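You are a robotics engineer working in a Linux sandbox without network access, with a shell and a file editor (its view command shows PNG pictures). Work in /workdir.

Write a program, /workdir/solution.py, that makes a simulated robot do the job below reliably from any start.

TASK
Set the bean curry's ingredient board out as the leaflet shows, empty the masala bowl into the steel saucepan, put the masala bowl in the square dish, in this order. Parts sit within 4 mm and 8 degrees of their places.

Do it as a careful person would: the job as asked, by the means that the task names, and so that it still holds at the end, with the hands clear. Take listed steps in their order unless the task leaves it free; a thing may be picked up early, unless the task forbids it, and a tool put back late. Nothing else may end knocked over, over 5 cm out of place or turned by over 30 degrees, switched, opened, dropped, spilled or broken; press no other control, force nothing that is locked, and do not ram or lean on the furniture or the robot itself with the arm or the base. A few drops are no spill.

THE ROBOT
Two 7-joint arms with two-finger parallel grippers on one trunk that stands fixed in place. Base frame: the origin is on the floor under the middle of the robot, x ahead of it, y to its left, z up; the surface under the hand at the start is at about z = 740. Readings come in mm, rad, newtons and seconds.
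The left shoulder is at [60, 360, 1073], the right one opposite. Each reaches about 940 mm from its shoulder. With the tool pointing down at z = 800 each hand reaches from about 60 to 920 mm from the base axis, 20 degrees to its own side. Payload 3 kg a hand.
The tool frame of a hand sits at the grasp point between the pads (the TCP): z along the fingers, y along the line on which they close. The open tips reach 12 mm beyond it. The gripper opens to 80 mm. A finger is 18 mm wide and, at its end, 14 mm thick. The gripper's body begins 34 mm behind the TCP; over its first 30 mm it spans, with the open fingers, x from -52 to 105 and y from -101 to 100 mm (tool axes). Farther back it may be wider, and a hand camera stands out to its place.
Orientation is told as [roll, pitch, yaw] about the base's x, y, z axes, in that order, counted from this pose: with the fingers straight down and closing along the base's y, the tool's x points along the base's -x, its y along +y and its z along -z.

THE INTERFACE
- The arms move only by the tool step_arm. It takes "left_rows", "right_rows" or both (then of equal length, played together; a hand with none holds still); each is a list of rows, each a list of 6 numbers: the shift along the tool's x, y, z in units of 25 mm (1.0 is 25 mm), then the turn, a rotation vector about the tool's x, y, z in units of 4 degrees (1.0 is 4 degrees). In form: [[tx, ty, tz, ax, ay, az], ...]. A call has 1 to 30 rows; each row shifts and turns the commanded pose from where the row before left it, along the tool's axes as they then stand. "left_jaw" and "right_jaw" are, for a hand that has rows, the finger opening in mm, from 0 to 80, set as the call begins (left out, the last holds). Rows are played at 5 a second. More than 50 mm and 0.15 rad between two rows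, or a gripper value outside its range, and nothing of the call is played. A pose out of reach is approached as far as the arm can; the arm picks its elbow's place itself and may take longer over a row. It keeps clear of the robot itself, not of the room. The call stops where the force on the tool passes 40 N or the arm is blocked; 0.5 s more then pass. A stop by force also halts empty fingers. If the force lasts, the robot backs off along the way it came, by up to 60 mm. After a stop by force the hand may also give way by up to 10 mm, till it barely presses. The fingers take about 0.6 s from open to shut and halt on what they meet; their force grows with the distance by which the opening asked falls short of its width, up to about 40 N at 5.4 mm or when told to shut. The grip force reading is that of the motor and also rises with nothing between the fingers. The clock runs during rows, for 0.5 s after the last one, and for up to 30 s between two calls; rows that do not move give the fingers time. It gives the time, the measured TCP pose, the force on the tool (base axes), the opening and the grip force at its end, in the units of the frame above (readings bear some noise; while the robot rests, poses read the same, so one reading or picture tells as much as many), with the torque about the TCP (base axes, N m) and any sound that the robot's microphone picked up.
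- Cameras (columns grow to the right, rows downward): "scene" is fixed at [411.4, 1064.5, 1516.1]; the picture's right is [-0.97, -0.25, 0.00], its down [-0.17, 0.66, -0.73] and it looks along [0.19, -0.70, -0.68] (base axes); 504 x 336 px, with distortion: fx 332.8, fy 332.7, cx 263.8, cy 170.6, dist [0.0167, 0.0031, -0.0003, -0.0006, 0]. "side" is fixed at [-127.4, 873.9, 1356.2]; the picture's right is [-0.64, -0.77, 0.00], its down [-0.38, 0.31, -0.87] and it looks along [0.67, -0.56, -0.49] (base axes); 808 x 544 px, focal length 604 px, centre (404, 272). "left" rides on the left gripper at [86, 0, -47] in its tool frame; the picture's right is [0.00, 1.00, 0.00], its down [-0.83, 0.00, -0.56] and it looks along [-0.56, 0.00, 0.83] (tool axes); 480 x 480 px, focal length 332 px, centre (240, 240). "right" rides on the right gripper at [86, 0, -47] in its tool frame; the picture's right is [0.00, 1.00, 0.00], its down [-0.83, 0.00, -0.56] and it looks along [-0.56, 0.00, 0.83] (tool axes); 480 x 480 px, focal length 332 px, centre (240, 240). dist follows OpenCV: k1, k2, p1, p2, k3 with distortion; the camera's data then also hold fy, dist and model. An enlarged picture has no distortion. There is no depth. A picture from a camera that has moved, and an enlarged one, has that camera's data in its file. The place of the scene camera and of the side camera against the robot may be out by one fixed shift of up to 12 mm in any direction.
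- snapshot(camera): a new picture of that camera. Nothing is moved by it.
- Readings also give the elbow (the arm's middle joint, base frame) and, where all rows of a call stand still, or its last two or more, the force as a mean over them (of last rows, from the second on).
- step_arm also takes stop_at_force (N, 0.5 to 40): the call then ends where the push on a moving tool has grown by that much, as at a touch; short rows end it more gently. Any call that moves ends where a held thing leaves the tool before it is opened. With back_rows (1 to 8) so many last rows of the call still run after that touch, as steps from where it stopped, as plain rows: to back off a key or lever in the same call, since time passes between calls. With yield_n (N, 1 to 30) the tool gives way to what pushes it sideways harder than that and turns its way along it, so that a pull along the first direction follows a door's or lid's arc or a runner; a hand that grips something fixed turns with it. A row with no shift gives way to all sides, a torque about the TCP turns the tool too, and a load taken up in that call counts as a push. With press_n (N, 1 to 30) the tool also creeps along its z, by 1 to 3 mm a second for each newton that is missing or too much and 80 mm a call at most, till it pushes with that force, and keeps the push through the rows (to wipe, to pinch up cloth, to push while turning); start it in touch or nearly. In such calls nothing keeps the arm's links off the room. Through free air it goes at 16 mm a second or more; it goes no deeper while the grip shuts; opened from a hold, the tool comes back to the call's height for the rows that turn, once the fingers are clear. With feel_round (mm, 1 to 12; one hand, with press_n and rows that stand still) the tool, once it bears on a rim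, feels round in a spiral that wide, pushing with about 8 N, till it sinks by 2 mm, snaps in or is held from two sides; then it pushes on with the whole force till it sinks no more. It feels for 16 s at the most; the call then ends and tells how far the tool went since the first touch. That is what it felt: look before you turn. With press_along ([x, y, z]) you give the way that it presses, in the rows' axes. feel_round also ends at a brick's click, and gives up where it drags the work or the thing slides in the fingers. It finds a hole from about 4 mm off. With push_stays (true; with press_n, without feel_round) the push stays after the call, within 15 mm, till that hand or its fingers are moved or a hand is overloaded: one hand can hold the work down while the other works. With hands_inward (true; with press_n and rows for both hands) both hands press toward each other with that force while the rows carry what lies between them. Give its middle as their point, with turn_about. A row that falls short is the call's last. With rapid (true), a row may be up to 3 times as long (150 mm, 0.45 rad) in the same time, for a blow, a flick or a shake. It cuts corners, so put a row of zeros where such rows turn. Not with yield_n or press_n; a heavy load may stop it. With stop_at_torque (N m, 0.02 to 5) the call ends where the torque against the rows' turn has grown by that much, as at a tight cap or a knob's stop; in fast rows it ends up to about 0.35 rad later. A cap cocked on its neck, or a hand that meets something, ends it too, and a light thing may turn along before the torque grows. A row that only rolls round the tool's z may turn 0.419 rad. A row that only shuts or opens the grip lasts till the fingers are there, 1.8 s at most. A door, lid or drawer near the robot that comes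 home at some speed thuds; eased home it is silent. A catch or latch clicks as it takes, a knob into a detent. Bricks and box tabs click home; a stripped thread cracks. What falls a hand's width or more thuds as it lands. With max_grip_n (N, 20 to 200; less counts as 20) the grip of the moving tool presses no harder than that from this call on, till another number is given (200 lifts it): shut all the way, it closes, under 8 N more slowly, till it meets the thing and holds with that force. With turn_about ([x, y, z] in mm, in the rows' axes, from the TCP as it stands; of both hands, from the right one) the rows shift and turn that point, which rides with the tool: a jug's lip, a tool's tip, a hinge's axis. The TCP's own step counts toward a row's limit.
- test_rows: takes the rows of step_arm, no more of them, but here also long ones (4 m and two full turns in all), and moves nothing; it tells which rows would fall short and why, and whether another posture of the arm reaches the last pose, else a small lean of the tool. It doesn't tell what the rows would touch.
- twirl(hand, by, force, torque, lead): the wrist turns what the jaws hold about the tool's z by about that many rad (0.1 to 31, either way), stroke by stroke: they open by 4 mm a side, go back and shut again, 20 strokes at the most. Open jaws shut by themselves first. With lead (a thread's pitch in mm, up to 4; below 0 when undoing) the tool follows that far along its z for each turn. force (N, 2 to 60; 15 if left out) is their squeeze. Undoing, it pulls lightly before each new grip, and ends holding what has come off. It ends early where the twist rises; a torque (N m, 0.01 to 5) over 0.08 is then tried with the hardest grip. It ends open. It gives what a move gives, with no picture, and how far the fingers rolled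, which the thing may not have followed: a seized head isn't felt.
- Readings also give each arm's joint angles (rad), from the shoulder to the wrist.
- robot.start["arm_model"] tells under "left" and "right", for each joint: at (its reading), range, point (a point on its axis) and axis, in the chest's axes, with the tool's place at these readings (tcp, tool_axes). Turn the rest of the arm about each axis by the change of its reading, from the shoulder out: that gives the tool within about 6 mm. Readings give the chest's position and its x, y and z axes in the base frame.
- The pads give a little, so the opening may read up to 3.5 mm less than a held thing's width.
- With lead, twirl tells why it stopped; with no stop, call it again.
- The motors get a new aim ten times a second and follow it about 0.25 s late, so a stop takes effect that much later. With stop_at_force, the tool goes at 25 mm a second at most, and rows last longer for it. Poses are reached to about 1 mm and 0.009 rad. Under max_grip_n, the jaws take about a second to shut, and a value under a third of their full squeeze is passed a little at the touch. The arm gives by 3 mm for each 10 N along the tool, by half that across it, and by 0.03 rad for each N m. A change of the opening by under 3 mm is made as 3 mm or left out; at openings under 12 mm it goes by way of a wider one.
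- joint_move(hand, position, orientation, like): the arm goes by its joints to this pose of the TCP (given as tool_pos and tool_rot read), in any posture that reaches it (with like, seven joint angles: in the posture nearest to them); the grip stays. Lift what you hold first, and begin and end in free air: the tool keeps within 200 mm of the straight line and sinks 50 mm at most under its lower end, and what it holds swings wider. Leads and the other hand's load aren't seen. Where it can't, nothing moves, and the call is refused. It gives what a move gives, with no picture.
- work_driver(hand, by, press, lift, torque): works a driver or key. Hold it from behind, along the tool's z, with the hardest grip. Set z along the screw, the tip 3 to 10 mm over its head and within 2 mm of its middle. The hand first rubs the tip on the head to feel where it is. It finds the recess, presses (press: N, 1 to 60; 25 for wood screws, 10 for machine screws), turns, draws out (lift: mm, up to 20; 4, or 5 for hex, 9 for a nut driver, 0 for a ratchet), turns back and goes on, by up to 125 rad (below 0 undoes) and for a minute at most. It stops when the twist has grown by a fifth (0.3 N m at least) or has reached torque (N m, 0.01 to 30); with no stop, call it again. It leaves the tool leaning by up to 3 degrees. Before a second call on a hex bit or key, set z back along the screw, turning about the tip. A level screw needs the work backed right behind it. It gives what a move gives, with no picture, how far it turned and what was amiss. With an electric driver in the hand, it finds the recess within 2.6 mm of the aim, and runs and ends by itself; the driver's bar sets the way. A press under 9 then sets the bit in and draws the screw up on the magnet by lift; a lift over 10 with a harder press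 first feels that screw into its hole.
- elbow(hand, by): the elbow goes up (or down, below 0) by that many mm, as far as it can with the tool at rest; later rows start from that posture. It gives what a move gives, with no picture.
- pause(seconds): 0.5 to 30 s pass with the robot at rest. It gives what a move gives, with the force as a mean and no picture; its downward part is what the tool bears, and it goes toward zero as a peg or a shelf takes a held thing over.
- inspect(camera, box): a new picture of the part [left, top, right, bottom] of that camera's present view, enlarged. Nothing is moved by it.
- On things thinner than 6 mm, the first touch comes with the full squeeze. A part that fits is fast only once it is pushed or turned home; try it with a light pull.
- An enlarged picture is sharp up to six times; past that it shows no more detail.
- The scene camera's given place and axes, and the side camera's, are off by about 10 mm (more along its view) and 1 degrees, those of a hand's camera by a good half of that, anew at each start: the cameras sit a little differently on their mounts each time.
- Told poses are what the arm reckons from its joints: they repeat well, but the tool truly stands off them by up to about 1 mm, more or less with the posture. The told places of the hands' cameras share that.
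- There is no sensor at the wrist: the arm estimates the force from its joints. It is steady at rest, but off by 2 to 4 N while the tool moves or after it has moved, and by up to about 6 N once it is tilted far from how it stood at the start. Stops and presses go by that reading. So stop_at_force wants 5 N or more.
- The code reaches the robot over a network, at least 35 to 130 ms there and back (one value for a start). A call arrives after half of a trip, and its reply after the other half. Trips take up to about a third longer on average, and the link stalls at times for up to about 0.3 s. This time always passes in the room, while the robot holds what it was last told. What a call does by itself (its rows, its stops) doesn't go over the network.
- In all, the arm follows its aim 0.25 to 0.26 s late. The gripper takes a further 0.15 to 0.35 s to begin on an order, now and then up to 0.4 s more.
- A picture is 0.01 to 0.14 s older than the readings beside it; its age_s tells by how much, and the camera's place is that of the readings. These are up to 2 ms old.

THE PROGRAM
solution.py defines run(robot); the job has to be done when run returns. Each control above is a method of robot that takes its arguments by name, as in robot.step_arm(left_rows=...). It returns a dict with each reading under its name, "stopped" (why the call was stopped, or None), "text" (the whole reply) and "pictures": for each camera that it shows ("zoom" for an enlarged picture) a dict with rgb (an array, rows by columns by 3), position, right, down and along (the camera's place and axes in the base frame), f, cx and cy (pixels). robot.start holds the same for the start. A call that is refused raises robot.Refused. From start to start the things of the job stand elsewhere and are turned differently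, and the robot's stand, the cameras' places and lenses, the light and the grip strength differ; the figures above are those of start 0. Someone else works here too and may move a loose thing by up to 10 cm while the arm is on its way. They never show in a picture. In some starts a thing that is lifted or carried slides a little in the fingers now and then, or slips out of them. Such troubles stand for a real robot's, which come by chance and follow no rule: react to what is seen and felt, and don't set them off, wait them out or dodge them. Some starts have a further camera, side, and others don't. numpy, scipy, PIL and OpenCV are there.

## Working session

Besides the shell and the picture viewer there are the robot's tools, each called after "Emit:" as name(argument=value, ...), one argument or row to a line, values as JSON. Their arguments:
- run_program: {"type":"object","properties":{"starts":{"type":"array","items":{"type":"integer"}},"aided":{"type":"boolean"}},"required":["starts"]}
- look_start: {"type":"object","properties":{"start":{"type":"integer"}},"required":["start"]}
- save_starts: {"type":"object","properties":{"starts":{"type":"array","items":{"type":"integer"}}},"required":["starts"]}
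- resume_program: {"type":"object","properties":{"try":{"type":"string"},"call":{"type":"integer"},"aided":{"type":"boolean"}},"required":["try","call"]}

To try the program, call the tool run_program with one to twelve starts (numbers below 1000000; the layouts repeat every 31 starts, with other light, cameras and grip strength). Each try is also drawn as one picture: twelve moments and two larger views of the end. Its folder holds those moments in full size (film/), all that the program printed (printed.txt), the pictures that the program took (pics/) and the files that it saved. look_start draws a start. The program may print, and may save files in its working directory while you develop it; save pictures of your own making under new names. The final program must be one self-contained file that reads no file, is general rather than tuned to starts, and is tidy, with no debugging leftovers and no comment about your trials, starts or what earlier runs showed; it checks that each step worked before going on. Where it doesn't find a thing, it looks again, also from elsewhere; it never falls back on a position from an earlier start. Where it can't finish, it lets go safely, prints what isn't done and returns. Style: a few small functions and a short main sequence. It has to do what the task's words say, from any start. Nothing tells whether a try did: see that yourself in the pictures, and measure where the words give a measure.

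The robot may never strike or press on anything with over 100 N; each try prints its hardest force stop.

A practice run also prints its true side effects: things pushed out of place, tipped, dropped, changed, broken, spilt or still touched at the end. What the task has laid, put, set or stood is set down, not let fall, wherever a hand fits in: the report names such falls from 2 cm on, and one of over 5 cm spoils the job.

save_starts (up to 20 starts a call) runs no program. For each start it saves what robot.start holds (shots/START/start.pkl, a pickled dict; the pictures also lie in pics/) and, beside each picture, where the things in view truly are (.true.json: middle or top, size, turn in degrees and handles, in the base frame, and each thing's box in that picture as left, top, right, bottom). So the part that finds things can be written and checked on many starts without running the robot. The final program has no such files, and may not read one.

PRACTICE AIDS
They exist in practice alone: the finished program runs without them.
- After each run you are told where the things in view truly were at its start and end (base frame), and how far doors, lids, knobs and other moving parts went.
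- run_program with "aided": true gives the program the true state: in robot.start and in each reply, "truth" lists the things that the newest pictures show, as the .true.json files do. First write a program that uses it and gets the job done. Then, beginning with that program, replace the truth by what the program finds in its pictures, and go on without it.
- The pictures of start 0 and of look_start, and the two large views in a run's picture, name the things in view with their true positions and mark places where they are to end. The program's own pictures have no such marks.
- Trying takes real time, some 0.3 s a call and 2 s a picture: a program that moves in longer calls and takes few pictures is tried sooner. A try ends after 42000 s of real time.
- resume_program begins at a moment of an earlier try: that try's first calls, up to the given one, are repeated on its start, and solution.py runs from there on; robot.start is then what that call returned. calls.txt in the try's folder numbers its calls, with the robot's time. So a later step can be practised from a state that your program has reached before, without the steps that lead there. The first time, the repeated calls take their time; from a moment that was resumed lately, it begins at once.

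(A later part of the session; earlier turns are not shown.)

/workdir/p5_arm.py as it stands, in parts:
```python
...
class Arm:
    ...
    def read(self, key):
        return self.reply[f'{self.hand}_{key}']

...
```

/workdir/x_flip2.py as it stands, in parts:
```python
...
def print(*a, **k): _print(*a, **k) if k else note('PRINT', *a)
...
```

Emit:
run_program(
  starts=[236,237,238,239,240,241,242,243,256,257,258,259],
)

```text
start 236: the program ran to its end; ended at 584 s after 403 calls; force stops 0; side effects: none; picture: runs/054_start236/film.png
truly, at the start (base frame, mm): ingredient board middle [565.0, -61.0, 749.0], turned -87.0 degrees; curry spoon middle [506.0, 180.0, 747.0], turned -7.0 degrees; oil cruet middle [711.0, 209.0, 797.0], turned 15.0 degrees; pepper grinder middle [649.0, 309.0, 795.0], turned 119.0 degrees; salt cellar middle [667.0, 410.0, 776.0], turned 119.0 degrees; tomato jug middle [759.0, 30.0, 778.0], turned -16.0 degrees; chickpea pot middle [780.0, 287.0, 765.0], turned -168.0 degrees; butter bean pot middle [419.0, 298.0, 765.0], turned 19.0 degrees; baked bean pot middle [543.0, 336.0, 765.0], turned 133.0 degrees; chilli dish middle [451.0, 413.0, 755.0], turned -82.0 degrees; masala bowl middle [362.0, -240.0, 757.0], turned -136.0 degrees; steel saucepan middle [662.0, -474.0, 795.0], turned -56.0 degrees; saucer top [414.0, -435.0, 744.0], turned -103.0 degrees
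truly, at the end (base frame, mm): ingredient board middle [565.0, -60.0, 749.0], turned -87.0 degrees; curry spoon middle [480.0, -62.0, 758.0], turned -87.0 degrees; oil cruet middle [644.0, 73.0, 808.0], turned 28.0 degrees; pepper grinder middle [647.0, -10.0, 806.0], turned 122.0 degrees; salt cellar middle [651.0, -86.0, 787.0], turned 41.0 degrees; tomato jug middle [656.0, -185.0, 789.0], turned -87.0 degrees; chickpea pot middle [556.0, 69.0, 776.0], turned 164.0 degrees; butter bean pot middle [560.0, -17.0, 776.0], turned 171.0 degrees; baked bean pot middle [562.0, -104.0, 776.0], turned 66.0 degrees; chilli dish middle [568.0, -189.0, 766.0], turned 11.0 degrees; masala bowl middle [415.0, -435.0, 761.0], turned -166.0 degrees; steel saucepan middle [662.0, -474.0, 795.0], turned -56.0 degrees; saucer top [414.0, -435.0, 744.0], turned -103.0 degrees; square dish middle [414.0, -435.0, 746.0], turned -103.0 degrees
Done.

start 237: the program ran to its end; ended at 583 s after 403 calls; force stops 0; side effects: none; picture: runs/054_start237/film.png
truly, at the start (base frame, mm): ingredient board middle [543.0, 24.0, 749.0], turned -85.0 degrees; curry spoon middle [562.0, 284.0, 747.0], turned -9.0 degrees; oil cruet middle [753.0, 243.0, 797.0], turned 128.0 degrees; pepper grinder middle [722.0, 92.0, 795.0], turned 106.0 degrees; salt cellar middle [743.0, 487.0, 776.0], turned 141.0 degrees; tomato jug middle [761.0, -33.0, 778.0], turned -64.0 degrees; chickpea pot middle [648.0, 375.0, 765.0], turned -165.0 degrees; butter bean pot middle [532.0, 378.0, 765.0], turned -109.0 degrees; baked bean pot middle [810.0, 353.0, 765.0], turned 157.0 degrees; chilli dish middle [488.0, 520.0, 755.0], turned -72.0 degrees; masala bowl middle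 [468.0, -251.0, 757.0], turned 111.0 degrees; steel saucepan middle [727.0, -399.0, 789.0], turned -99.0 degrees; saucer top [528.0, -421.0, 744.0], turned -126.0 degrees; cork mat middle [698.0, -272.0, 744.0], turned -90.0 degrees
truly, at the end (base frame, mm): ingredient board middle [543.0, 24.0, 749.0], turned -85.0 degrees; curry spoon middle [457.0, 18.0, 758.0], turned -86.0 degrees; oil cruet middle [617.0, 160.0, 808.0], turned 132.0 degrees; pepper grinder middle [624.0, 79.0, 806.0], turned 90.0 degrees; salt cellar middle [630.0, 0.0, 787.0], turned 126.0 degrees; tomato jug middle [637.0, -99.0, 789.0], turned -85.0 degrees; chickpea pot middle [529.0, 153.0, 776.0], turned -60.0 degrees; butter bean pot middle [535.0, 66.0, 776.0], turned -114.0 degrees; baked bean pot middle [543.0, -19.0, 776.0], turned 131.0 degrees; chilli dish middle [550.0, -105.0, 766.0], turned -37.0 degrees; masala bowl middle [527.0, -420.0, 761.0], turned 101.0 degrees; steel saucepan middle [727.0, -400.0, 789.0], turned -99.0 degrees; saucer top [528.0, -421.0, 744.0], turned -126.0 degrees; square dish middle [528.0, -421.0, 746.0], turned -126.0 degrees
Done.

start 238: the program ran to its end; ended at 674 s after 431 calls; force stops 0; side effects: none; picture: runs/054_start238/film.png
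truly, at the start (base frame, mm): ingredient board middle [586.0, -40.0, 749.0], turned -90.0 degrees; curry spoon middle [563.0, 219.0, 747.0], turned -19.0 degrees; oil cruet middle [816.0, -216.0, 797.0], turned 8.0 degrees; pepper grinder middle [611.0, 452.0, 795.0], turned 69.0 degrees; salt cellar middle [704.0, 376.0, 776.0], turned 136.0 degrees; tomato jug middle [769.0, -94.0, 778.0], turned -173.0 degrees; chickpea pot middle [472.0, 487.0, 765.0], turned -33.0 degrees; butter bean pot middle [738.0, 260.0, 765.0], turned -174.0 degrees; baked bean pot middle [537.0, 341.0, 765.0], turned -57.0 degrees; chilli dish middle [440.0, 345.0, 755.0], turned -148.0 degrees; masala bowl middle [476.0, -281.0, 757.0], turned 15.0 degrees; steel saucepan middle [724.0, -427.0, 795.0], turned -22.0 degrees; saucer top [486.0, -421.0, 744.0], turned -82.0 degrees
truly, at the end (base frame, mm): ingredient board middle [586.0, -40.0, 749.0], turned -90.0 degrees; curry spoon middle [500.0, -42.0, 758.0], turned -90.0 degrees; oil cruet middle [670.0, 90.0, 808.0], turned 18.0 degrees; pepper grinder middle [670.0, 6.0, 806.0], turned 49.0 degrees; salt cellar middle [670.0, -72.0, 787.0], turned 116.0 degrees; tomato jug middle [670.0, -169.0, 789.0], turned -89.0 degrees; chickpea pot middle [582.0, 88.0, 776.0], turned 47.0 degrees; butter bean pot middle [581.0, 2.0, 776.0], turned -164.0 degrees; baked bean pot middle [582.0, -83.0, 776.0], turned -128.0 degrees; chilli dish middle [581.0, -169.0, 766.0], turned -48.0 degrees; masala bowl middle [487.0, -420.0, 761.0], turned -64.0 degrees; steel saucepan middle [724.0, -427.0, 795.0], turned -22.0 degrees; saucer top [486.0, -421.0, 744.0], turned -82.0 degrees; square dish middle [486.0, -421.0, 746.0], turned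 -82.0 degrees
Trouble: no longer see the chilli at the same place
Done.

start 239: the program ran to its end; ended at 656 s after 431 calls; force stops 0; side effects: none; picture: runs/054_start239/film.png
truly, at the start (base frame, mm): ingredient board middle [559.0, -58.0, 749.0], turned -86.0 degrees; curry spoon middle [566.0, 176.0, 747.0], turned -1.0 degrees; oil cruet middle [555.0, 262.0, 797.0], turned 48.0 degrees; pepper grinder middle [492.0, 341.0, 795.0], turned 49.0 degrees; salt cellar middle [660.0, 351.0, 776.0], turned 27.0 degrees; tomato jug middle [769.0, -148.0, 778.0], turned -59.0 degrees; chickpea pot middle [754.0, 72.0, 765.0], turned -25.0 degrees; butter bean pot middle [501.0, 454.0, 765.0], turned -116.0 degrees; baked bean pot middle [766.0, -23.0, 765.0], turned -79.0 degrees; chilli dish middle [766.0, 267.0, 755.0], turned 93.0 degrees; masala bowl middle [481.0, -346.0, 757.0], turned -143.0 degrees; steel saucepan middle [679.0, -461.0, 795.0], turned -82.0 degrees; saucer top [474.0, -468.0, 744.0], turned -84.0 degrees; cork mat middle [625.0, -382.0, 744.0], turned -91.0 degrees; square dish middle [474.0, -468.0, 746.0], turned -84.0 degrees
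truly, at the end (base frame, mm): ingredient board middle [559.0, -58.0, 749.0], turned -86.0 degrees; curry spoon middle [473.0, -66.0, 758.0], turned -86.0 degrees; oil cruet middle [635.0, 76.0, 808.0], turned 52.0 degrees; pepper grinder middle [640.0, -5.0, 806.0], turned 53.0 degrees; salt cellar middle [644.0, -84.0, 787.0], turned -20.0 degrees; tomato jug middle [651.0, -182.0, 789.0], turned -86.0 degrees; chickpea pot middle [546.0, 70.0, 776.0], turned -12.0 degrees; butter bean pot middle [552.0, -16.0, 776.0], turned -49.0 degrees; baked bean pot middle [558.0, -102.0, 776.0], turned -36.0 degrees; chilli dish middle [564.0, -188.0, 766.0], turned -4.0 degrees; masala bowl middle [476.0, -469.0, 761.0], turned -115.0 degrees; steel saucepan middle [679.0, -461.0, 795.0], turned -82.0 degrees; saucer top [474.0, -468.0, 744.0], turned -84.0 degrees; square dish middle [474.0, -468.0, 746.0], turned -84.0 degrees
Trouble: no longer see the butter beans at the same place
Done.

start 240: the program ran to its end; ended at 622 s after 414 calls; force stops 0; side effects: none; picture: runs/054_start240/film.png
truly, at the start (base frame, mm): ingredient board middle [594.0, 50.0, 749.0], turned -83.0 degrees; curry spoon middle [641.0, 281.0, 747.0], turned 0.0 degrees; oil cruet middle [808.0, 221.0, 797.0], turned -119.0 degrees; pepper grinder middle [738.0, 356.0, 795.0], turned 156.0 degrees; salt cellar middle [456.0, 383.0, 776.0], turned -170.0 degrees; tomato jug middle [801.0, -29.0, 778.0], turned -166.0 degrees; chickpea pot middle [830.0, 343.0, 765.0], turned -1.0 degrees; butter bean pot middle [854.0, 480.0, 765.0], turned -141.0 degrees; baked bean pot middle [565.0, 397.0, 765.0], turned 72.0 degrees; chilli dish middle [476.0,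 487.0, 755.0], turned 68.0 degrees; masala bowl middle [509.0, -241.0, 757.0], turned 102.0 degrees; steel saucepan middle [812.0, -333.0, 787.0], turned -33.0 degrees; saucer top [494.0, -378.0, 744.0], turned -105.0 degrees; cork mat middle [689.0, -283.0, 744.0], turned -71.0 degrees; square dish middle [494.0, -378.0, 746.0], turned -105.0 degrees
truly, at the end (base frame, mm): ingredient board middle [594.0, 50.0, 749.0], turned -83.0 degrees; curry spoon middle [508.0, 40.0, 758.0], turned -83.0 degrees; oil cruet middle [662.0, 188.0, 808.0], turned -121.0 degrees; pepper grinder middle [671.0, 107.0, 806.0], turned 123.0 degrees; salt cellar middle [681.0, 28.0, 787.0], turned 157.0 degrees; tomato jug middle [693.0, -70.0, 789.0], turned -83.0 degrees; chickpea pot middle [576.0, 178.0, 776.0], turned -45.0 degrees; butter bean pot middle [585.0, 92.0, 776.0], turned -134.0 degrees; baked bean pot middle [595.0, 7.0, 776.0], turned -120.0 degrees; chilli dish middle [605.0, -79.0, 766.0], turned 56.0 degrees; masala bowl middle [494.0, -377.0, 761.0], turned 92.0 degrees; steel saucepan middle [813.0, -333.0, 787.0], turned -32.0 degrees; saucer top [494.0, -378.0, 744.0], turned -105.0 degrees; square dish middle [494.0, -378.0, 746.0], turned -105.0 degrees
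Done.

start 241: the program ran to its end; ended at 824 s after 535 calls; force stops 0; side effects: none; picture: runs/054_start241/film.png
truly, at the start (base frame, mm): ingredient board middle [602.0, 101.0, 749.0], turned -92.0 degrees; curry spoon middle [700.0, 340.0, 747.0], turned 4.0 degrees; oil cruet middle [682.0, 439.0, 797.0], turned 50.0 degrees; pepper grinder middle [841.0, 262.0, 795.0], turned -122.0 degrees; salt cellar middle [831.0, 177.0, 776.0], turned 72.0 degrees; tomato jug middle [805.0, 92.0, 778.0], turned 19.0 degrees; chickpea pot middle [571.0, 534.0, 765.0], turned 173.0 degrees; butter bean pot middle [501.0, 422.0, 765.0], turned -80.0 degrees; baked bean pot middle [791.0, 430.0, 765.0], turned -53.0 degrees; chilli dish middle [761.0, 557.0, 755.0], turned 58.0 degrees; masala bowl middle [532.0, -173.0, 757.0], turned 113.0 degrees; steel saucepan middle [811.0, -313.0, 791.0], turned 8.0 degrees; saucer top [519.0, -309.0, 744.0], turned -91.0 degrees; cork mat middle [710.0, -213.0, 744.0], turned -106.0 degrees; square dish middle [519.0, -309.0, 746.0], turned -91.0 degrees
truly, at the end (base frame, mm): ingredient board middle [602.0, 101.0, 749.0], turned -92.0 degrees; curry spoon middle [517.0, 103.0, 758.0], turned -92.0 degrees; oil cruet middle [691.0, 226.0, 808.0], turned 28.0 degrees; pepper grinder middle [688.0, 144.0, 806.0], turned 80.0 degrees; salt cellar middle [685.0, 66.0, 787.0], turned 110.0 degrees; tomato jug middle [682.0, -33.0, 789.0], turned -93.0 degrees; chickpea pot middle [603.0, 230.0, 776.0], turned -159.0 degrees; butter bean pot middle [599.0, 143.0, 776.0], turned 8.0 degrees; baked bean pot middle [598.0, 57.0, 776.0], turned -105.0 degrees; chilli dish middle [594.0, -29.0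, 766.0], turned 25.0 degrees; masala bowl middle [520.0, -307.0, 761.0], turned 82.0 degrees; steel saucepan middle [811.0, -313.0, 791.0], turned 8.0 degrees; saucer top [519.0, -309.0, 744.0], turned -91.0 degrees
Trouble: the left arm did not get there (stopped in row 4 (left hand): the held thing left the tool; the commanded pose is now the measured one)
Trouble: no longer see the jug at the same place
Done.

start 242: the program ran to its end; ended at 610 s after 403 calls; force stops 0; side effects: none; picture: runs/054_start242/film.png
truly, at the start (base frame, mm): ingredient board middle [586.0, 10.0, 749.0], turned -90.0 degrees; curry spoon middle [561.0, 233.0, 747.0], turned 0.0 degrees; oil cruet middle [779.0, 183.0, 797.0], turned 127.0 degrees; pepper grinder middle [814.0, 342.0, 795.0], turned -58.0 degrees; salt cellar middle [791.0, 451.0, 776.0], turned 140.0 degrees; tomato jug middle [793.0, 26.0, 778.0], turned 2.0 degrees; chickpea pot middle [534.0, 435.0, 765.0], turned 142.0 degrees; butter bean pot middle [517.0, 329.0, 765.0], turned -72.0 degrees; baked bean pot middle [645.0, 306.0, 765.0], turned 4.0 degrees; chilli dish middle [444.0, 450.0, 755.0], turned -83.0 degrees; masala bowl middle [578.0, -229.0, 757.0], turned 103.0 degrees; steel saucepan middle [812.0, -357.0, 787.0], turned 3.0 degrees; saucer top [472.0, -345.0, 744.0], turned -98.0 degrees
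truly, at the end (base frame, mm): ingredient board middle [586.0, 10.0, 749.0], turned -90.0 degrees; curry spoon middle [500.0, 11.0, 758.0], turned -90.0 degrees; oil cruet middle [670.0, 139.0, 808.0], turned 137.0 degrees; pepper grinder middle [670.0, 57.0, 806.0], turned -48.0 degrees; salt cellar middle [670.0, -21.0, 787.0], turned 121.0 degrees; tomato jug middle [669.0, -119.0, 789.0], turned -91.0 degrees; chickpea pot middle [582.0, 140.0, 776.0], turned 153.0 degrees; butter bean pot middle [583.0, 54.0, 776.0], turned -42.0 degrees; baked bean pot middle [582.0, -32.0, 776.0], turned -106.0 degrees; chilli dish middle [582.0, -119.0, 766.0], turned -13.0 degrees; masala bowl middle [471.0, -344.0, 761.0], turned 123.0 degrees; steel saucepan middle [812.0, -357.0, 787.0], turned 3.0 degrees; saucer top [472.0, -345.0, 744.0], turned -98.0 degrees; square dish middle [472.0, -345.0, 746.0], turned -98.0 degrees
Done.

start 243: the program ran to its end; ended at 709 s after 469 calls; force stops 0; side effects: none; picture: runs/054_start243/film.png
truly, at the start (base frame, mm): ingredient board middle [586.0, 66.0, 749.0], turned -90.0 degrees; curry spoon middle [576.0, 288.0, 747.0], turned 0.0 degrees; oil cruet middle [611.0, 360.0, 797.0], turned -161.0 degrees; pepper grinder middle [418.0, 40.0, 795.0], turned 79.0 degrees; salt cellar middle [490.0, 376.0, 776.0], turned 126.0 degrees; tomato jug middle [800.0, -61.0, 778.0], turned 84.0 degrees; chickpea pot middle [767.0, 268.0, 765.0], turned -20.0 degrees; butter bean pot middle [615.0, 470.0, 765.0], turned -106.0 degrees; baked bean pot middle [707.0, 375.0, 765.0], turned -94.0 degrees; chilli dish middle [753.0, 474.0, 755.0], turned -161.0 degrees; masala bowl middle [486.0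, -236.0, 757.0], turned 25.0 degrees; steel saucepan middle [747.0, -251.0, 795.0], turned -15.0 degrees; saucer top [487.0, -364.0, 744.0], turned -121.0 degrees; leaflet middle [919.0, 207.0, 873.0], turned -90.0 degrees
truly, at the end (base frame, mm): ingredient board middle [586.0, 66.0, 749.0], turned -90.0 degrees; curry spoon middle [500.0, 65.0, 758.0], turned -91.0 degrees; oil cruet middle [672.0, 194.0, 808.0], turned -161.0 degrees; pepper grinder middle [671.0, 112.0, 806.0], turned 79.0 degrees; salt cellar middle [671.0, 35.0, 787.0], turned 96.0 degrees; tomato jug middle [671.0, -63.0, 789.0], turned -91.0 degrees; chickpea pot middle [582.0, 195.0, 776.0], turned -40.0 degrees; butter bean pot middle [583.0, 109.0, 776.0], turned -76.0 degrees; baked bean pot middle [581.0, 23.0, 776.0], turned 46.0 degrees; chilli dish middle [582.0, -63.0, 766.0], turned 120.0 degrees; masala bowl middle [487.0, -362.0, 761.0], turned 24.0 degrees; steel saucepan middle [747.0, -251.0, 795.0], turned -15.0 degrees; saucer top [487.0, -364.0, 744.0], turned -121.0 degrees; square dish middle [487.0, -364.0, 746.0], turned -121.0 degrees
Trouble: the left arm did not get there (stopped in row 4 (left hand): the held thing left the tool; the commanded pose is now the measured one)
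Done.

start 256: the program ran to its end; ended at 730 s after 443 calls; force stops 0; side effects: none; picture: runs/054_start256/film.png
truly, at the start (base frame, mm): ingredient board middle [676.0, -61.0, 749.0], turned -89.0 degrees; curry spoon middle [688.0, 170.0, 747.0], turned -3.0 degrees; oil cruet middle [857.0, 412.0, 797.0], turned -77.0 degrees; pepper grinder middle [888.0, 194.0, 795.0], turned -134.0 degrees; salt cellar middle [866.0, 19.0, 776.0], turned -168.0 degrees; tomato jug middle [898.0, -89.0, 778.0], turned -160.0 degrees; chickpea pot middle [688.0, 462.0, 765.0], turned -36.0 degrees; butter bean pot middle [542.0, 257.0, 765.0], turned -9.0 degrees; baked bean pot middle [836.0, 302.0, 765.0], turned -4.0 degrees; chilli dish middle [681.0, 328.0, 755.0], turned -15.0 degrees; masala bowl middle [553.0, -346.0, 757.0], turned -113.0 degrees; steel saucepan middle [864.0, -492.0, 788.0], turned -74.0 degrees; saucer top [565.0, -466.0, 744.0], turned -96.0 degrees; square dish middle [565.0, -466.0, 746.0], turned -96.0 degrees
truly, at the end (base frame, mm): ingredient board middle [676.0, -61.0, 749.0], turned -89.0 degrees; curry spoon middle [589.0, -64.0, 758.0], turned -88.0 degrees; oil cruet middle [756.0, 70.0, 808.0], turned -57.0 degrees; pepper grinder middle [757.0, -12.0, 806.0], turned -123.0 degrees; salt cellar middle [760.0, -90.0, 787.0], turned -147.0 degrees; tomato jug middle [763.0, -189.0, 789.0], turned -88.0 degrees; chickpea pot middle [668.0, 69.0, 776.0], turned -75.0 degrees; butter bean pot middle [672.0, -17.0, 776.0], turned 92.0 degrees; baked bean pot middle [672.0, -104.0, 776.0], turned -23.0 degrees; chilli dish middle [676.0, -190.0, 766.0], turned -44.0 degrees; masala bowl middle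 [565.0, -466.0, 761.0], turned -163.0 degrees; steel saucepan middle [864.0, -492.0, 788.0], turned -74.0 degrees; saucer top [565.0, -466.0, 744.0], turned -96.0 degrees; square dish middle [565.0, -466.0, 746.0], turned -96.0 degrees
Done.

start 257: the program ran to its end; ended at 593 s after 404 calls; force stops 0; side effects: none; picture: runs/054_start257/film.png
truly, at the start (base frame, mm): ingredient board middle [625.0, 117.0, 749.0], turned -89.0 degrees; curry spoon middle [591.0, 353.0, 747.0], turned 2.0 degrees; oil cruet middle [876.0, 202.0, 797.0], turned 171.0 degrees; pepper grinder middle [485.0, 617.0, 795.0], turned -178.0 degrees; salt cellar middle [655.0, 502.0, 776.0], turned 51.0 degrees; tomato jug middle [850.0, 94.0, 778.0], turned -50.0 degrees; chickpea pot middle [808.0, 293.0, 765.0], turned 149.0 degrees; butter bean pot middle [810.0, 406.0, 765.0], turned 80.0 degrees; baked bean pot middle [598.0, 591.0, 765.0], turned -170.0 degrees; chilli dish middle [506.0, 452.0, 755.0], turned -45.0 degrees; masala bowl middle [554.0, -132.0, 757.0], turned -160.0 degrees; steel saucepan middle [848.0, -326.0, 788.0], turned -65.0 degrees; saucer top [520.0, -258.0, 744.0], turned -85.0 degrees
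truly, at the end (base frame, mm): ingredient board middle [625.0, 117.0, 749.0], turned -89.0 degrees; curry spoon middle [538.0, 114.0, 758.0], turned -90.0 degrees; oil cruet middle [706.0, 246.0, 808.0], turned 162.0 degrees; pepper grinder middle [708.0, 165.0, 806.0], turned -176.0 degrees; salt cellar middle [710.0, 88.0, 787.0], turned 22.0 degrees; tomato jug middle [712.0, -12.0, 789.0], turned -90.0 degrees; chickpea pot middle [618.0, 245.0, 776.0], turned 120.0 degrees; butter bean pot middle [620.0, 160.0, 776.0], turned 112.0 degrees; baked bean pot middle [622.0, 74.0, 776.0], turned 131.0 degrees; chilli dish middle [623.0, -12.0, 766.0], turned -33.0 degrees; masala bowl middle [521.0, -258.0, 761.0], turned -171.0 degrees; steel saucepan middle [848.0, -326.0, 788.0], turned -65.0 degrees; saucer top [520.0, -258.0, 744.0], turned -85.0 degrees
Done.

start 258: the program ran to its end; ended at 580 s after 401 calls; force stops 0; side effects: none; picture: runs/054_start258/film.png
truly, at the start (base frame, mm): ingredient board middle [651.0, 149.0, 749.0], turned -89.0 degrees; curry spoon middle [632.0, 383.0, 747.0], turned -3.0 degrees; oil cruet middle [824.0, 313.0, 797.0], turned 2.0 degrees; pepper grinder middle [571.0, 455.0, 795.0], turned -94.0 degrees; salt cellar middle [526.0, 634.0, 776.0], turned -12.0 degrees; tomato jug middle [844.0, 116.0, 778.0], turned -104.0 degrees; chickpea pot middle [630.0, 550.0, 765.0], turned -90.0 degrees; butter bean pot middle [706.0, 502.0, 765.0], turned -93.0 degrees; baked bean pot middle [823.0, 489.0, 765.0], turned 100.0 degrees; chilli dish middle [517.0, 556.0, 755.0], turned -57.0 degrees; masala bowl middle [550.0, -103.0, 757.0], turned 28.0 degrees; steel saucepan middle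 [827.0, -180.0, 795.0], turned -12.0 degrees; saucer top [528.0, -237.0, 744.0], turned -106.0 degrees
truly, at the end (base frame, mm): ingredient board middle [651.0, 149.0, 749.0], turned -89.0 degrees; curry spoon middle [565.0, 146.0, 758.0], turned -89.0 degrees; oil cruet middle [732.0, 280.0, 808.0], turned 14.0 degrees; pepper grinder middle [734.0, 198.0, 806.0], turned -92.0 degrees; salt cellar middle [736.0, 120.0, 787.0], turned -31.0 degrees; tomato jug middle [738.0, 22.0, 789.0], turned -90.0 degrees; chickpea pot middle [645.0, 277.0, 776.0], turned -69.0 degrees; butter bean pot middle [646.0, 193.0, 776.0], turned -92.0 degrees; baked bean pot middle [649.0, 106.0, 776.0], turned 122.0 degrees; chilli dish middle [650.0, 21.0, 766.0], turned 94.0 degrees; masala bowl middle [530.0, -238.0, 761.0], turned 38.0 degrees; steel saucepan middle [827.0, -180.0, 795.0], turned -12.0 degrees; saucer top [528.0, -237.0, 744.0], turned -106.0 degrees
Done.

start 259: the program ran to its end; ended at 636 s after 407 calls; force stops 0; side effects: none; picture: runs/054_start259/film.png
truly, at the start (base frame, mm): ingredient board middle [599.0, 19.0, 749.0], turned -92.0 degrees; curry spoon middle [626.0, 238.0, 747.0], turned 0.0 degrees; oil cruet middle [800.0, 250.0, 797.0], turned 111.0 degrees; pepper grinder middle [690.0, 512.0, 795.0], turned -146.0 degrees; salt cellar middle [817.0, 395.0, 776.0], turned -149.0 degrees; tomato jug middle [826.0, -80.0, 778.0], turned 11.0 degrees; chickpea pot middle [617.0, 409.0, 765.0], turned 165.0 degrees; butter bean pot middle [509.0, 355.0, 765.0], turned -49.0 degrees; baked bean pot middle [555.0, 535.0, 765.0], turned 148.0 degrees; chilli dish middle [634.0, 318.0, 755.0], turned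 -120.0 degrees; masala bowl middle [492.0, -252.0, 757.0], turned -154.0 degrees; steel saucepan middle [787.0, -347.0, 792.0], turned -89.0 degrees; saucer top [524.0, -368.0, 744.0], turned -97.0 degrees; cork mat middle [686.0, -296.0, 744.0], turned -91.0 degrees; square dish middle [524.0, -368.0, 746.0], turned -97.0 degrees
truly, at the end (base frame, mm): ingredient board middle [599.0, 19.0, 749.0], turned -92.0 degrees; curry spoon middle [514.0, 23.0, 758.0], turned -92.0 degrees; oil cruet middle [689.0, 144.0, 808.0], turned 99.0 degrees; pepper grinder middle [685.0, 61.0, 806.0], turned -139.0 degrees; salt cellar middle [682.0, -15.0, 787.0], turned -132.0 degrees; tomato jug middle [677.0, -116.0, 789.0], turned -93.0 degrees; chickpea pot middle [602.0, 148.0, 776.0], turned -128.0 degrees; butter bean pot middle [597.0, 62.0, 776.0], turned -91.0 degrees; baked bean pot middle [594.0, -24.0, 776.0], turned 15.0 degrees; chilli dish middle [589.0, -111.0, 766.0], turned -113.0 degrees; masala bowl middle [523.0, -368.0, 761.0], turned 177.0 degrees; steel saucepan middle [787.0, -347.0, 792.0], turned -89.0 degrees; saucer top [524.0, -368.0, 744.0], turned -97.0 degrees; square dish middle [524.0, -368.0, 746.0], turned -97.0 degrees
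Done.
```

```bash
cd /workdir && python3 - <<'E'
s=open('chk.py').read()
new='''D={
236:[(565,-60,-87),(480,-62,758,-87),(644,73,808),(647,-10,806),(651,-86,787),(656,-185,789,-87),(556,69,776),(560,-17,776),(562,-104,776),(568,-189,766),(415,-435,761),(414,-435)],
237:[(543,24,-85),(457,18,758,-86),(617,160,808),(624,79,806),(630,0,787),(637,-99,789,-85),(529,153,776),(535,66,776),(543,-19,776),(550,-105,766),(527,-420,761),(528,-421)],
238:[(586,-40,-90),(500,-42,758,-90),(670,90,808),(670,6,806),(670,-72,787),(670,-169,789,-89),(582,88,776),(581,2,776),(582,-83,776),(581,-169,766),(487,-420,761),(486,-421)],
239:[(559,-58,-86),(473,-66,758,-86),(635,76,808),(640,-5,806),(644,-84,787),(651,-182,789,-86),(546,70,776),(552,-16,776),(558,-102,776),(564,-188,766),(476,-469,761),(474,-468)],
240:[(594,50,-83),(508,40,758,-83),(662,188,808),(671,107,806),(681,28,787),(693,-70,789,-83),(576,178,776),(585,92,776),(595,7,776),(605,-79,766),(494,-377,761),(494,-378)],
241:[(602,101,-92),(517,103,758,-92),(691,226,808),(688,144,806),(685,66,787),(682,-33,789,-93),(603,230,776),(599,143,776),(598,57,776),(594,-29,766),(520,-307,761),(519,-309)],
242:[(586,10,-90),(500,11,758,-90),(670,139,808),(670,57,806),(670,-21,787),(669,-119,789,-91),(582,140,776),(583,54,776),(582,-32,776),(582,-119,766),(471,-344,761),(472,-345)],
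243:[(586,66,-90),(500,65,758,-91),(672,194,808),(671,112,806),(671,35,787),(671,-63,789,-91),(582,195,776),(583,109,776),(581,23,776),(582,-63,766),(487,-362,761),(487,-364)],
256:[(676,-61,-89),(589,-64,758,-88),(756,70,808),(757,-12,806),(760,-90,787),(763,-189,789,-88),(668,69,776),(672,-17,776),(672,-104,776),(676,-190,766),(565,-466,761),(565,-466)],
257:[(625,117,-89),(538,114,758,-90),(706,246,808),(708,165,806),(710,88,787),(712,-12,789,-90),(618,245,776),(620,160,776),(622,74,776),(623,-12,766),(521,-258,761),(520,-258)],
258:[(651,149,-89),(565,146,758,-89),(732,280,808),(734,198,806),(736,120,787),(738,22,789,-90),(645,277,776),(646,193,776),(649,106,776),(650,21,766),(530,-238,761),(528,-237)],
259:[(599,19,-92),(514,23,758,-92),(689,144,808),(685,61,806),(682,-15,787),(677,-116,789,-93),(602,148,776),(597,62,776),(594,-24,776),(589,-111,766),(523,-368,761),(524,-368)]}
'''
i=s.index('D={'); j=s.index('P=[')
open('chk.py','w').write(s[:i]+new+s[j:])
import cv2,glob,numpy as np
S=[*range(236,244),*range(256,260)]
cells=[]
for s in S:
    f=sorted(glob.glob(f'runs/054_start{s}/pics/*.png'))
    end=cv2.imread(f'runs/054_start{s}/film.png')[600:,760:1160]
    ims=[cv2.resize(x,(240,240),interpolation=cv2.INTER_AREA) for x in (cv2.imread(f[-4]),cv2.imread(f[-1]),end)]
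    im=np.hstack(ims); cv2.putText(im,str(s),(5,20),0,.7,(0,255,255),2); cells.append(im)
cv2.imwrite('v/end_e.png',np.vstack([np.hstack(cells[i:i+2]) for i in range(0,12,2)]))
# last enlarged picture of each try: the seated spoon
cells=[]
for d in sorted(glob.glob('runs/051_start*'))+sorted(glob.glob('runs/054_start*')):
    f=sorted(glob.glob(d+'/pics/*_left.png'))
    z=sorted(glob.glob(d+'/pics/*_zoom.png'))
    print(d,[x.split('/')[-1] for x in z],f[-1].split('/')[-1])
    im=cv2.resize(cv2.imread(f[-1]),(240,240),interpolation=cv2.INTER_AREA); cv2.putText(im,d[-3:],(5,20),0,.7,(0,255,255),2); cells.append(im)
cv2.imwrite('v/end_f.png',np.vstack([np.hstack(cells[i:i+6]) for i in range(0,24,6)]))
E
python3 chk.py
```

```text
runs/051_start224 ['176_zoom.png', '214_zoom.png', '387_zoom.png'] 414_left.png
runs/051_start225 ['216_zoom.png', '244_zoom.png', '414_zoom.png'] 440_left.png
runs/051_start226 ['176_zoom.png', '205_zoom.png', '377_zoom.png'] 402_left.png
runs/051_start227 ['176_zoom.png', '204_zoom.png', '363_zoom.png'] 400_left.png
runs/051_start228 ['193_zoom.png', '223_zoom.png', '384_zoom.png'] 409_left.png
runs/051_start229 ['182_zoom.png', '209_zoom.png', '373_zoom.png'] 398_left.png
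runs/051_start230 ['252_zoom.png', '278_zoom.png', '433_zoom.png'] 458_left.png
runs/051_start231 ['176_zoom.png', '197_zoom.png', '224_zoom.png', '382_zoom.png'] 408_left.png
runs/051_start232 ['175_zoom.png', '209_zoom.png', '372_zoom.png'] 397_left.png
runs/051_start233 ['178_zoom.png', '208_zoom.png', '400_zoom.png'] 425_left.png
runs/051_start234 ['177_zoom.png', '188_zoom.png', '193_zoom.png', '231_zoom.png', '392_zoom.png', '412_zoom.png'] 437_left.png
runs/051_start235 ['175_zoom.png', '202_zoom.png', '361_zoom.png'] 403_left.png
runs/054_start236 ['175_zoom.png', '203_zoom.png', '362_zoom.png'] 387_left.png
runs/054_start237 ['175_zoom.png', '202_zoom.png', '362_zoom.png'] 388_left.png
runs/054_start238 ['191_zoom.png', '218_zoom.png', '393_zoom.png'] 418_left.png
runs/054_start239 ['177_zoom.png', '214_zoom.png', '388_zoom.png'] 414_left.png
runs/054_start240 ['179_zoom.png', '217_zoom.png', '378_zoom.png'] 404_left.png
runs/054_start241 ['292_zoom.png', '302_zoom.png', '308_zoom.png', '313_zoom.png', '343_zoom.png', '498_zoom.png'] 523_left.png
runs/054_start242 ['175_zoom.png', '204_zoom.png', '363_zoom.png'] 388_left.png
runs/054_start243 ['175_zoom.png', '210_zoom.png', '435_zoom.png'] 464_left.png
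runs/054_start256 ['219_zoom.png', '247_zoom.png', '409_zoom.png'] 435_left.png
runs/054_start257 ['176_zoom.png', '204_zoom.png', '360_zoom.png'] 385_left.png
runs/054_start258 ['176_zoom.png', '203_zoom.png', '362_zoom.png'] 400_left.png
runs/054_start259 ['175_zoom.png', '208_zoom.png', '370_zoom.png'] 395_left.png
236 worst spoon 2.7 mm; heights ok True; spoon 0 deg, jug 0 deg; bowl off dish 1.0 z 761
237 worst pepper 1.7 mm; heights ok True; spoon -1 deg, jug 0 deg; bowl off dish 1.4 z 761
238 worst spoon 2.0 mm; heights ok True; spoon 0 deg, jug 1 deg; bowl off dish 1.4 z 761
239 worst spoon 2.0 mm; heights ok True; spoon 0 deg, jug 0 deg; bowl off dish 2.2 z 761
240 worst chick 1.7 mm; heights ok True; spoon 0 deg, jug 0 deg; bowl off dish 1.0 z 761
241 worst baked 1.9 mm; heights ok True; spoon 0 deg, jug -1 deg; bowl off dish 2.2 z 761
242 worst jug 1.4 mm; heights ok True; spoon 0 deg, jug -1 deg; bowl off dish 1.4 z 761
243 worst oil 2.2 mm; heights ok True; spoon -1 deg, jug -1 deg; bowl off dish 2.0 z 761
256 worst pepper 2.2 mm; heights ok True; spoon 1 deg, jug 1 deg; bowl off dish 0.0 z 761
257 worst spoon 1.8 mm; heights ok True; spoon -1 deg, jug -1 deg; bowl off dish 1.0 z 761
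258 worst jug 1.7 mm; heights ok True; spoon 0 deg, jug -1 deg; bowl off dish 2.2 z 761
259 worst jug 2.6 mm; heights ok True; spoon 0 deg, jug -1 deg; bowl off dish 1.0 z 761
```

View /workdir/v/end_e.png

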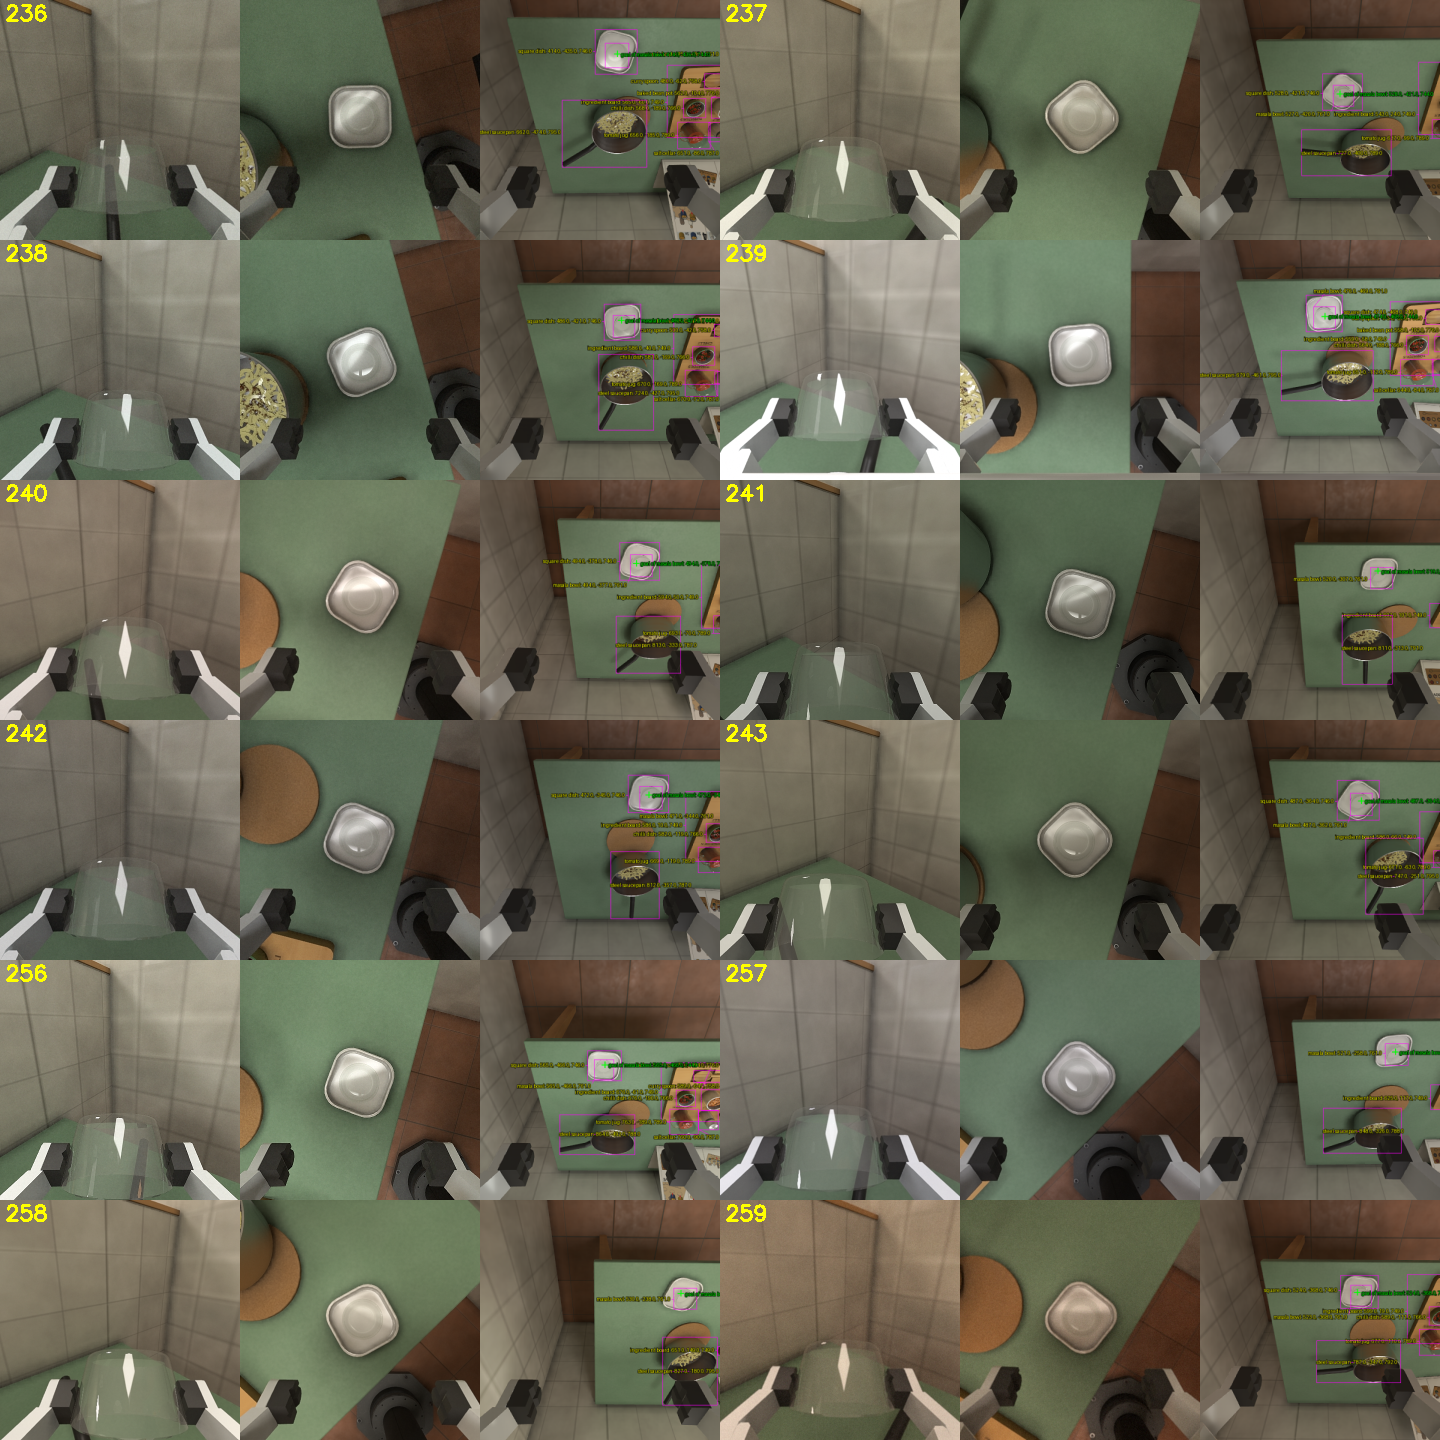

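View /workdir/v/end_f.png

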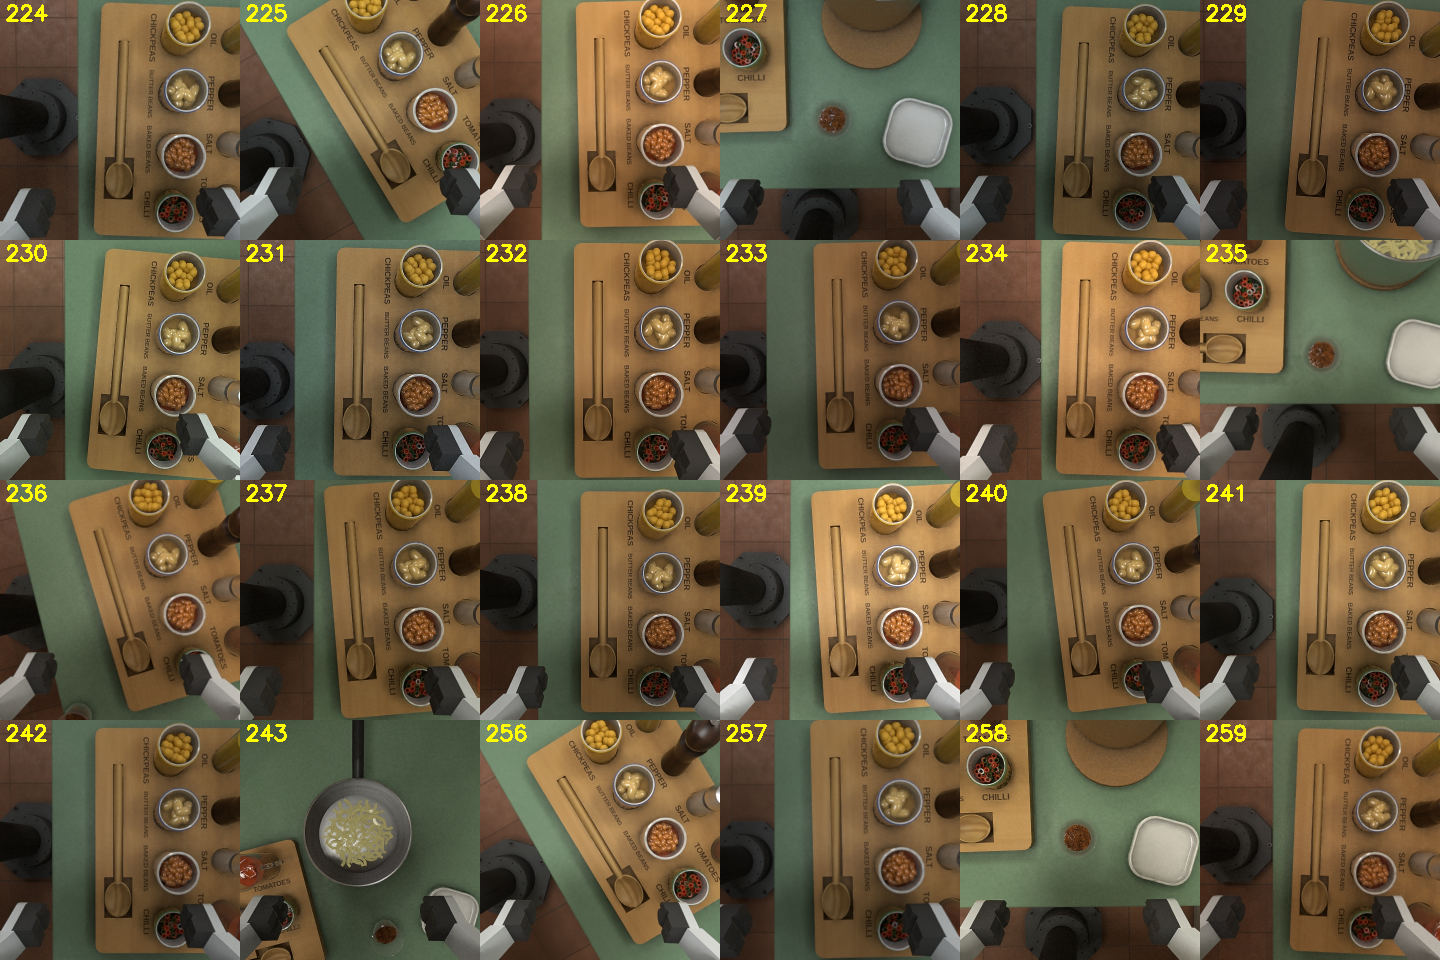

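```bash
cd /workdir && python3 - <<'E'
import cv2,glob,numpy as np,json
cells=[]
for d in sorted(glob.glob('runs/051_start*'))+sorted(glob.glob('runs/054_start*')):
    end=cv2.imread(d+'/film.png')[600:,760:1160]
    h=cv2.cvtColor(end,cv2.COLOR_BGR2HSV).astype(int)
    m=((h[...,0]>20)&(h[...,0]<38)&(h[...,1]>50)&(h[...,1]<150)&(h[...,2]>100)).astype(np.float32); m[:200]=0; m[330:]=0
    y,x=np.unravel_index(cv2.blur(m,(45,21)).argmax(),m.shape)
    c=cv2.getRectSubPix(end,(110,80),(float(x),float(y)))
    c=cv2.resize(c,None,fx=3,fy=3,interpolation=cv2.INTER_CUBIC); cv2.putText(c,d[-3:],(5,20),0,.7,(255,255,0),2); cells.append(c)
cv2.imwrite('v/end_g.png',np.vstack([np.hstack(cells[i:i+4]) for i in range(0,24,4)]))
rows=[]
for d,lo,hi in (('051_start230',120,240),('054_start241',100,290),('054_start243',290,430)):
    f=[x for x in sorted(glob.glob(f'runs/{d}/pics/*.png')) if lo<=int(x.split('/')[-1][:3])<=hi and 'zoom' not in x]
    f=[f[i] for i in np.linspace(0,len(f)-1,18).round().astype(int)]
    ims=[]
    for x in f:
        im=cv2.resize(cv2.imread(x),(160,160),interpolation=cv2.INTER_AREA); cv2.putText(im,d[-3:]+' '+x.split('/')[-1][:3],(3,14),0,.5,(255,255,0),1); ims.append(im)
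    rows+= [np.hstack(ims[:9]),np.hstack(ims[9:])]
cv2.imwrite('v/slips.png',np.vstack(rows))
E
```

```text
(no output)
```

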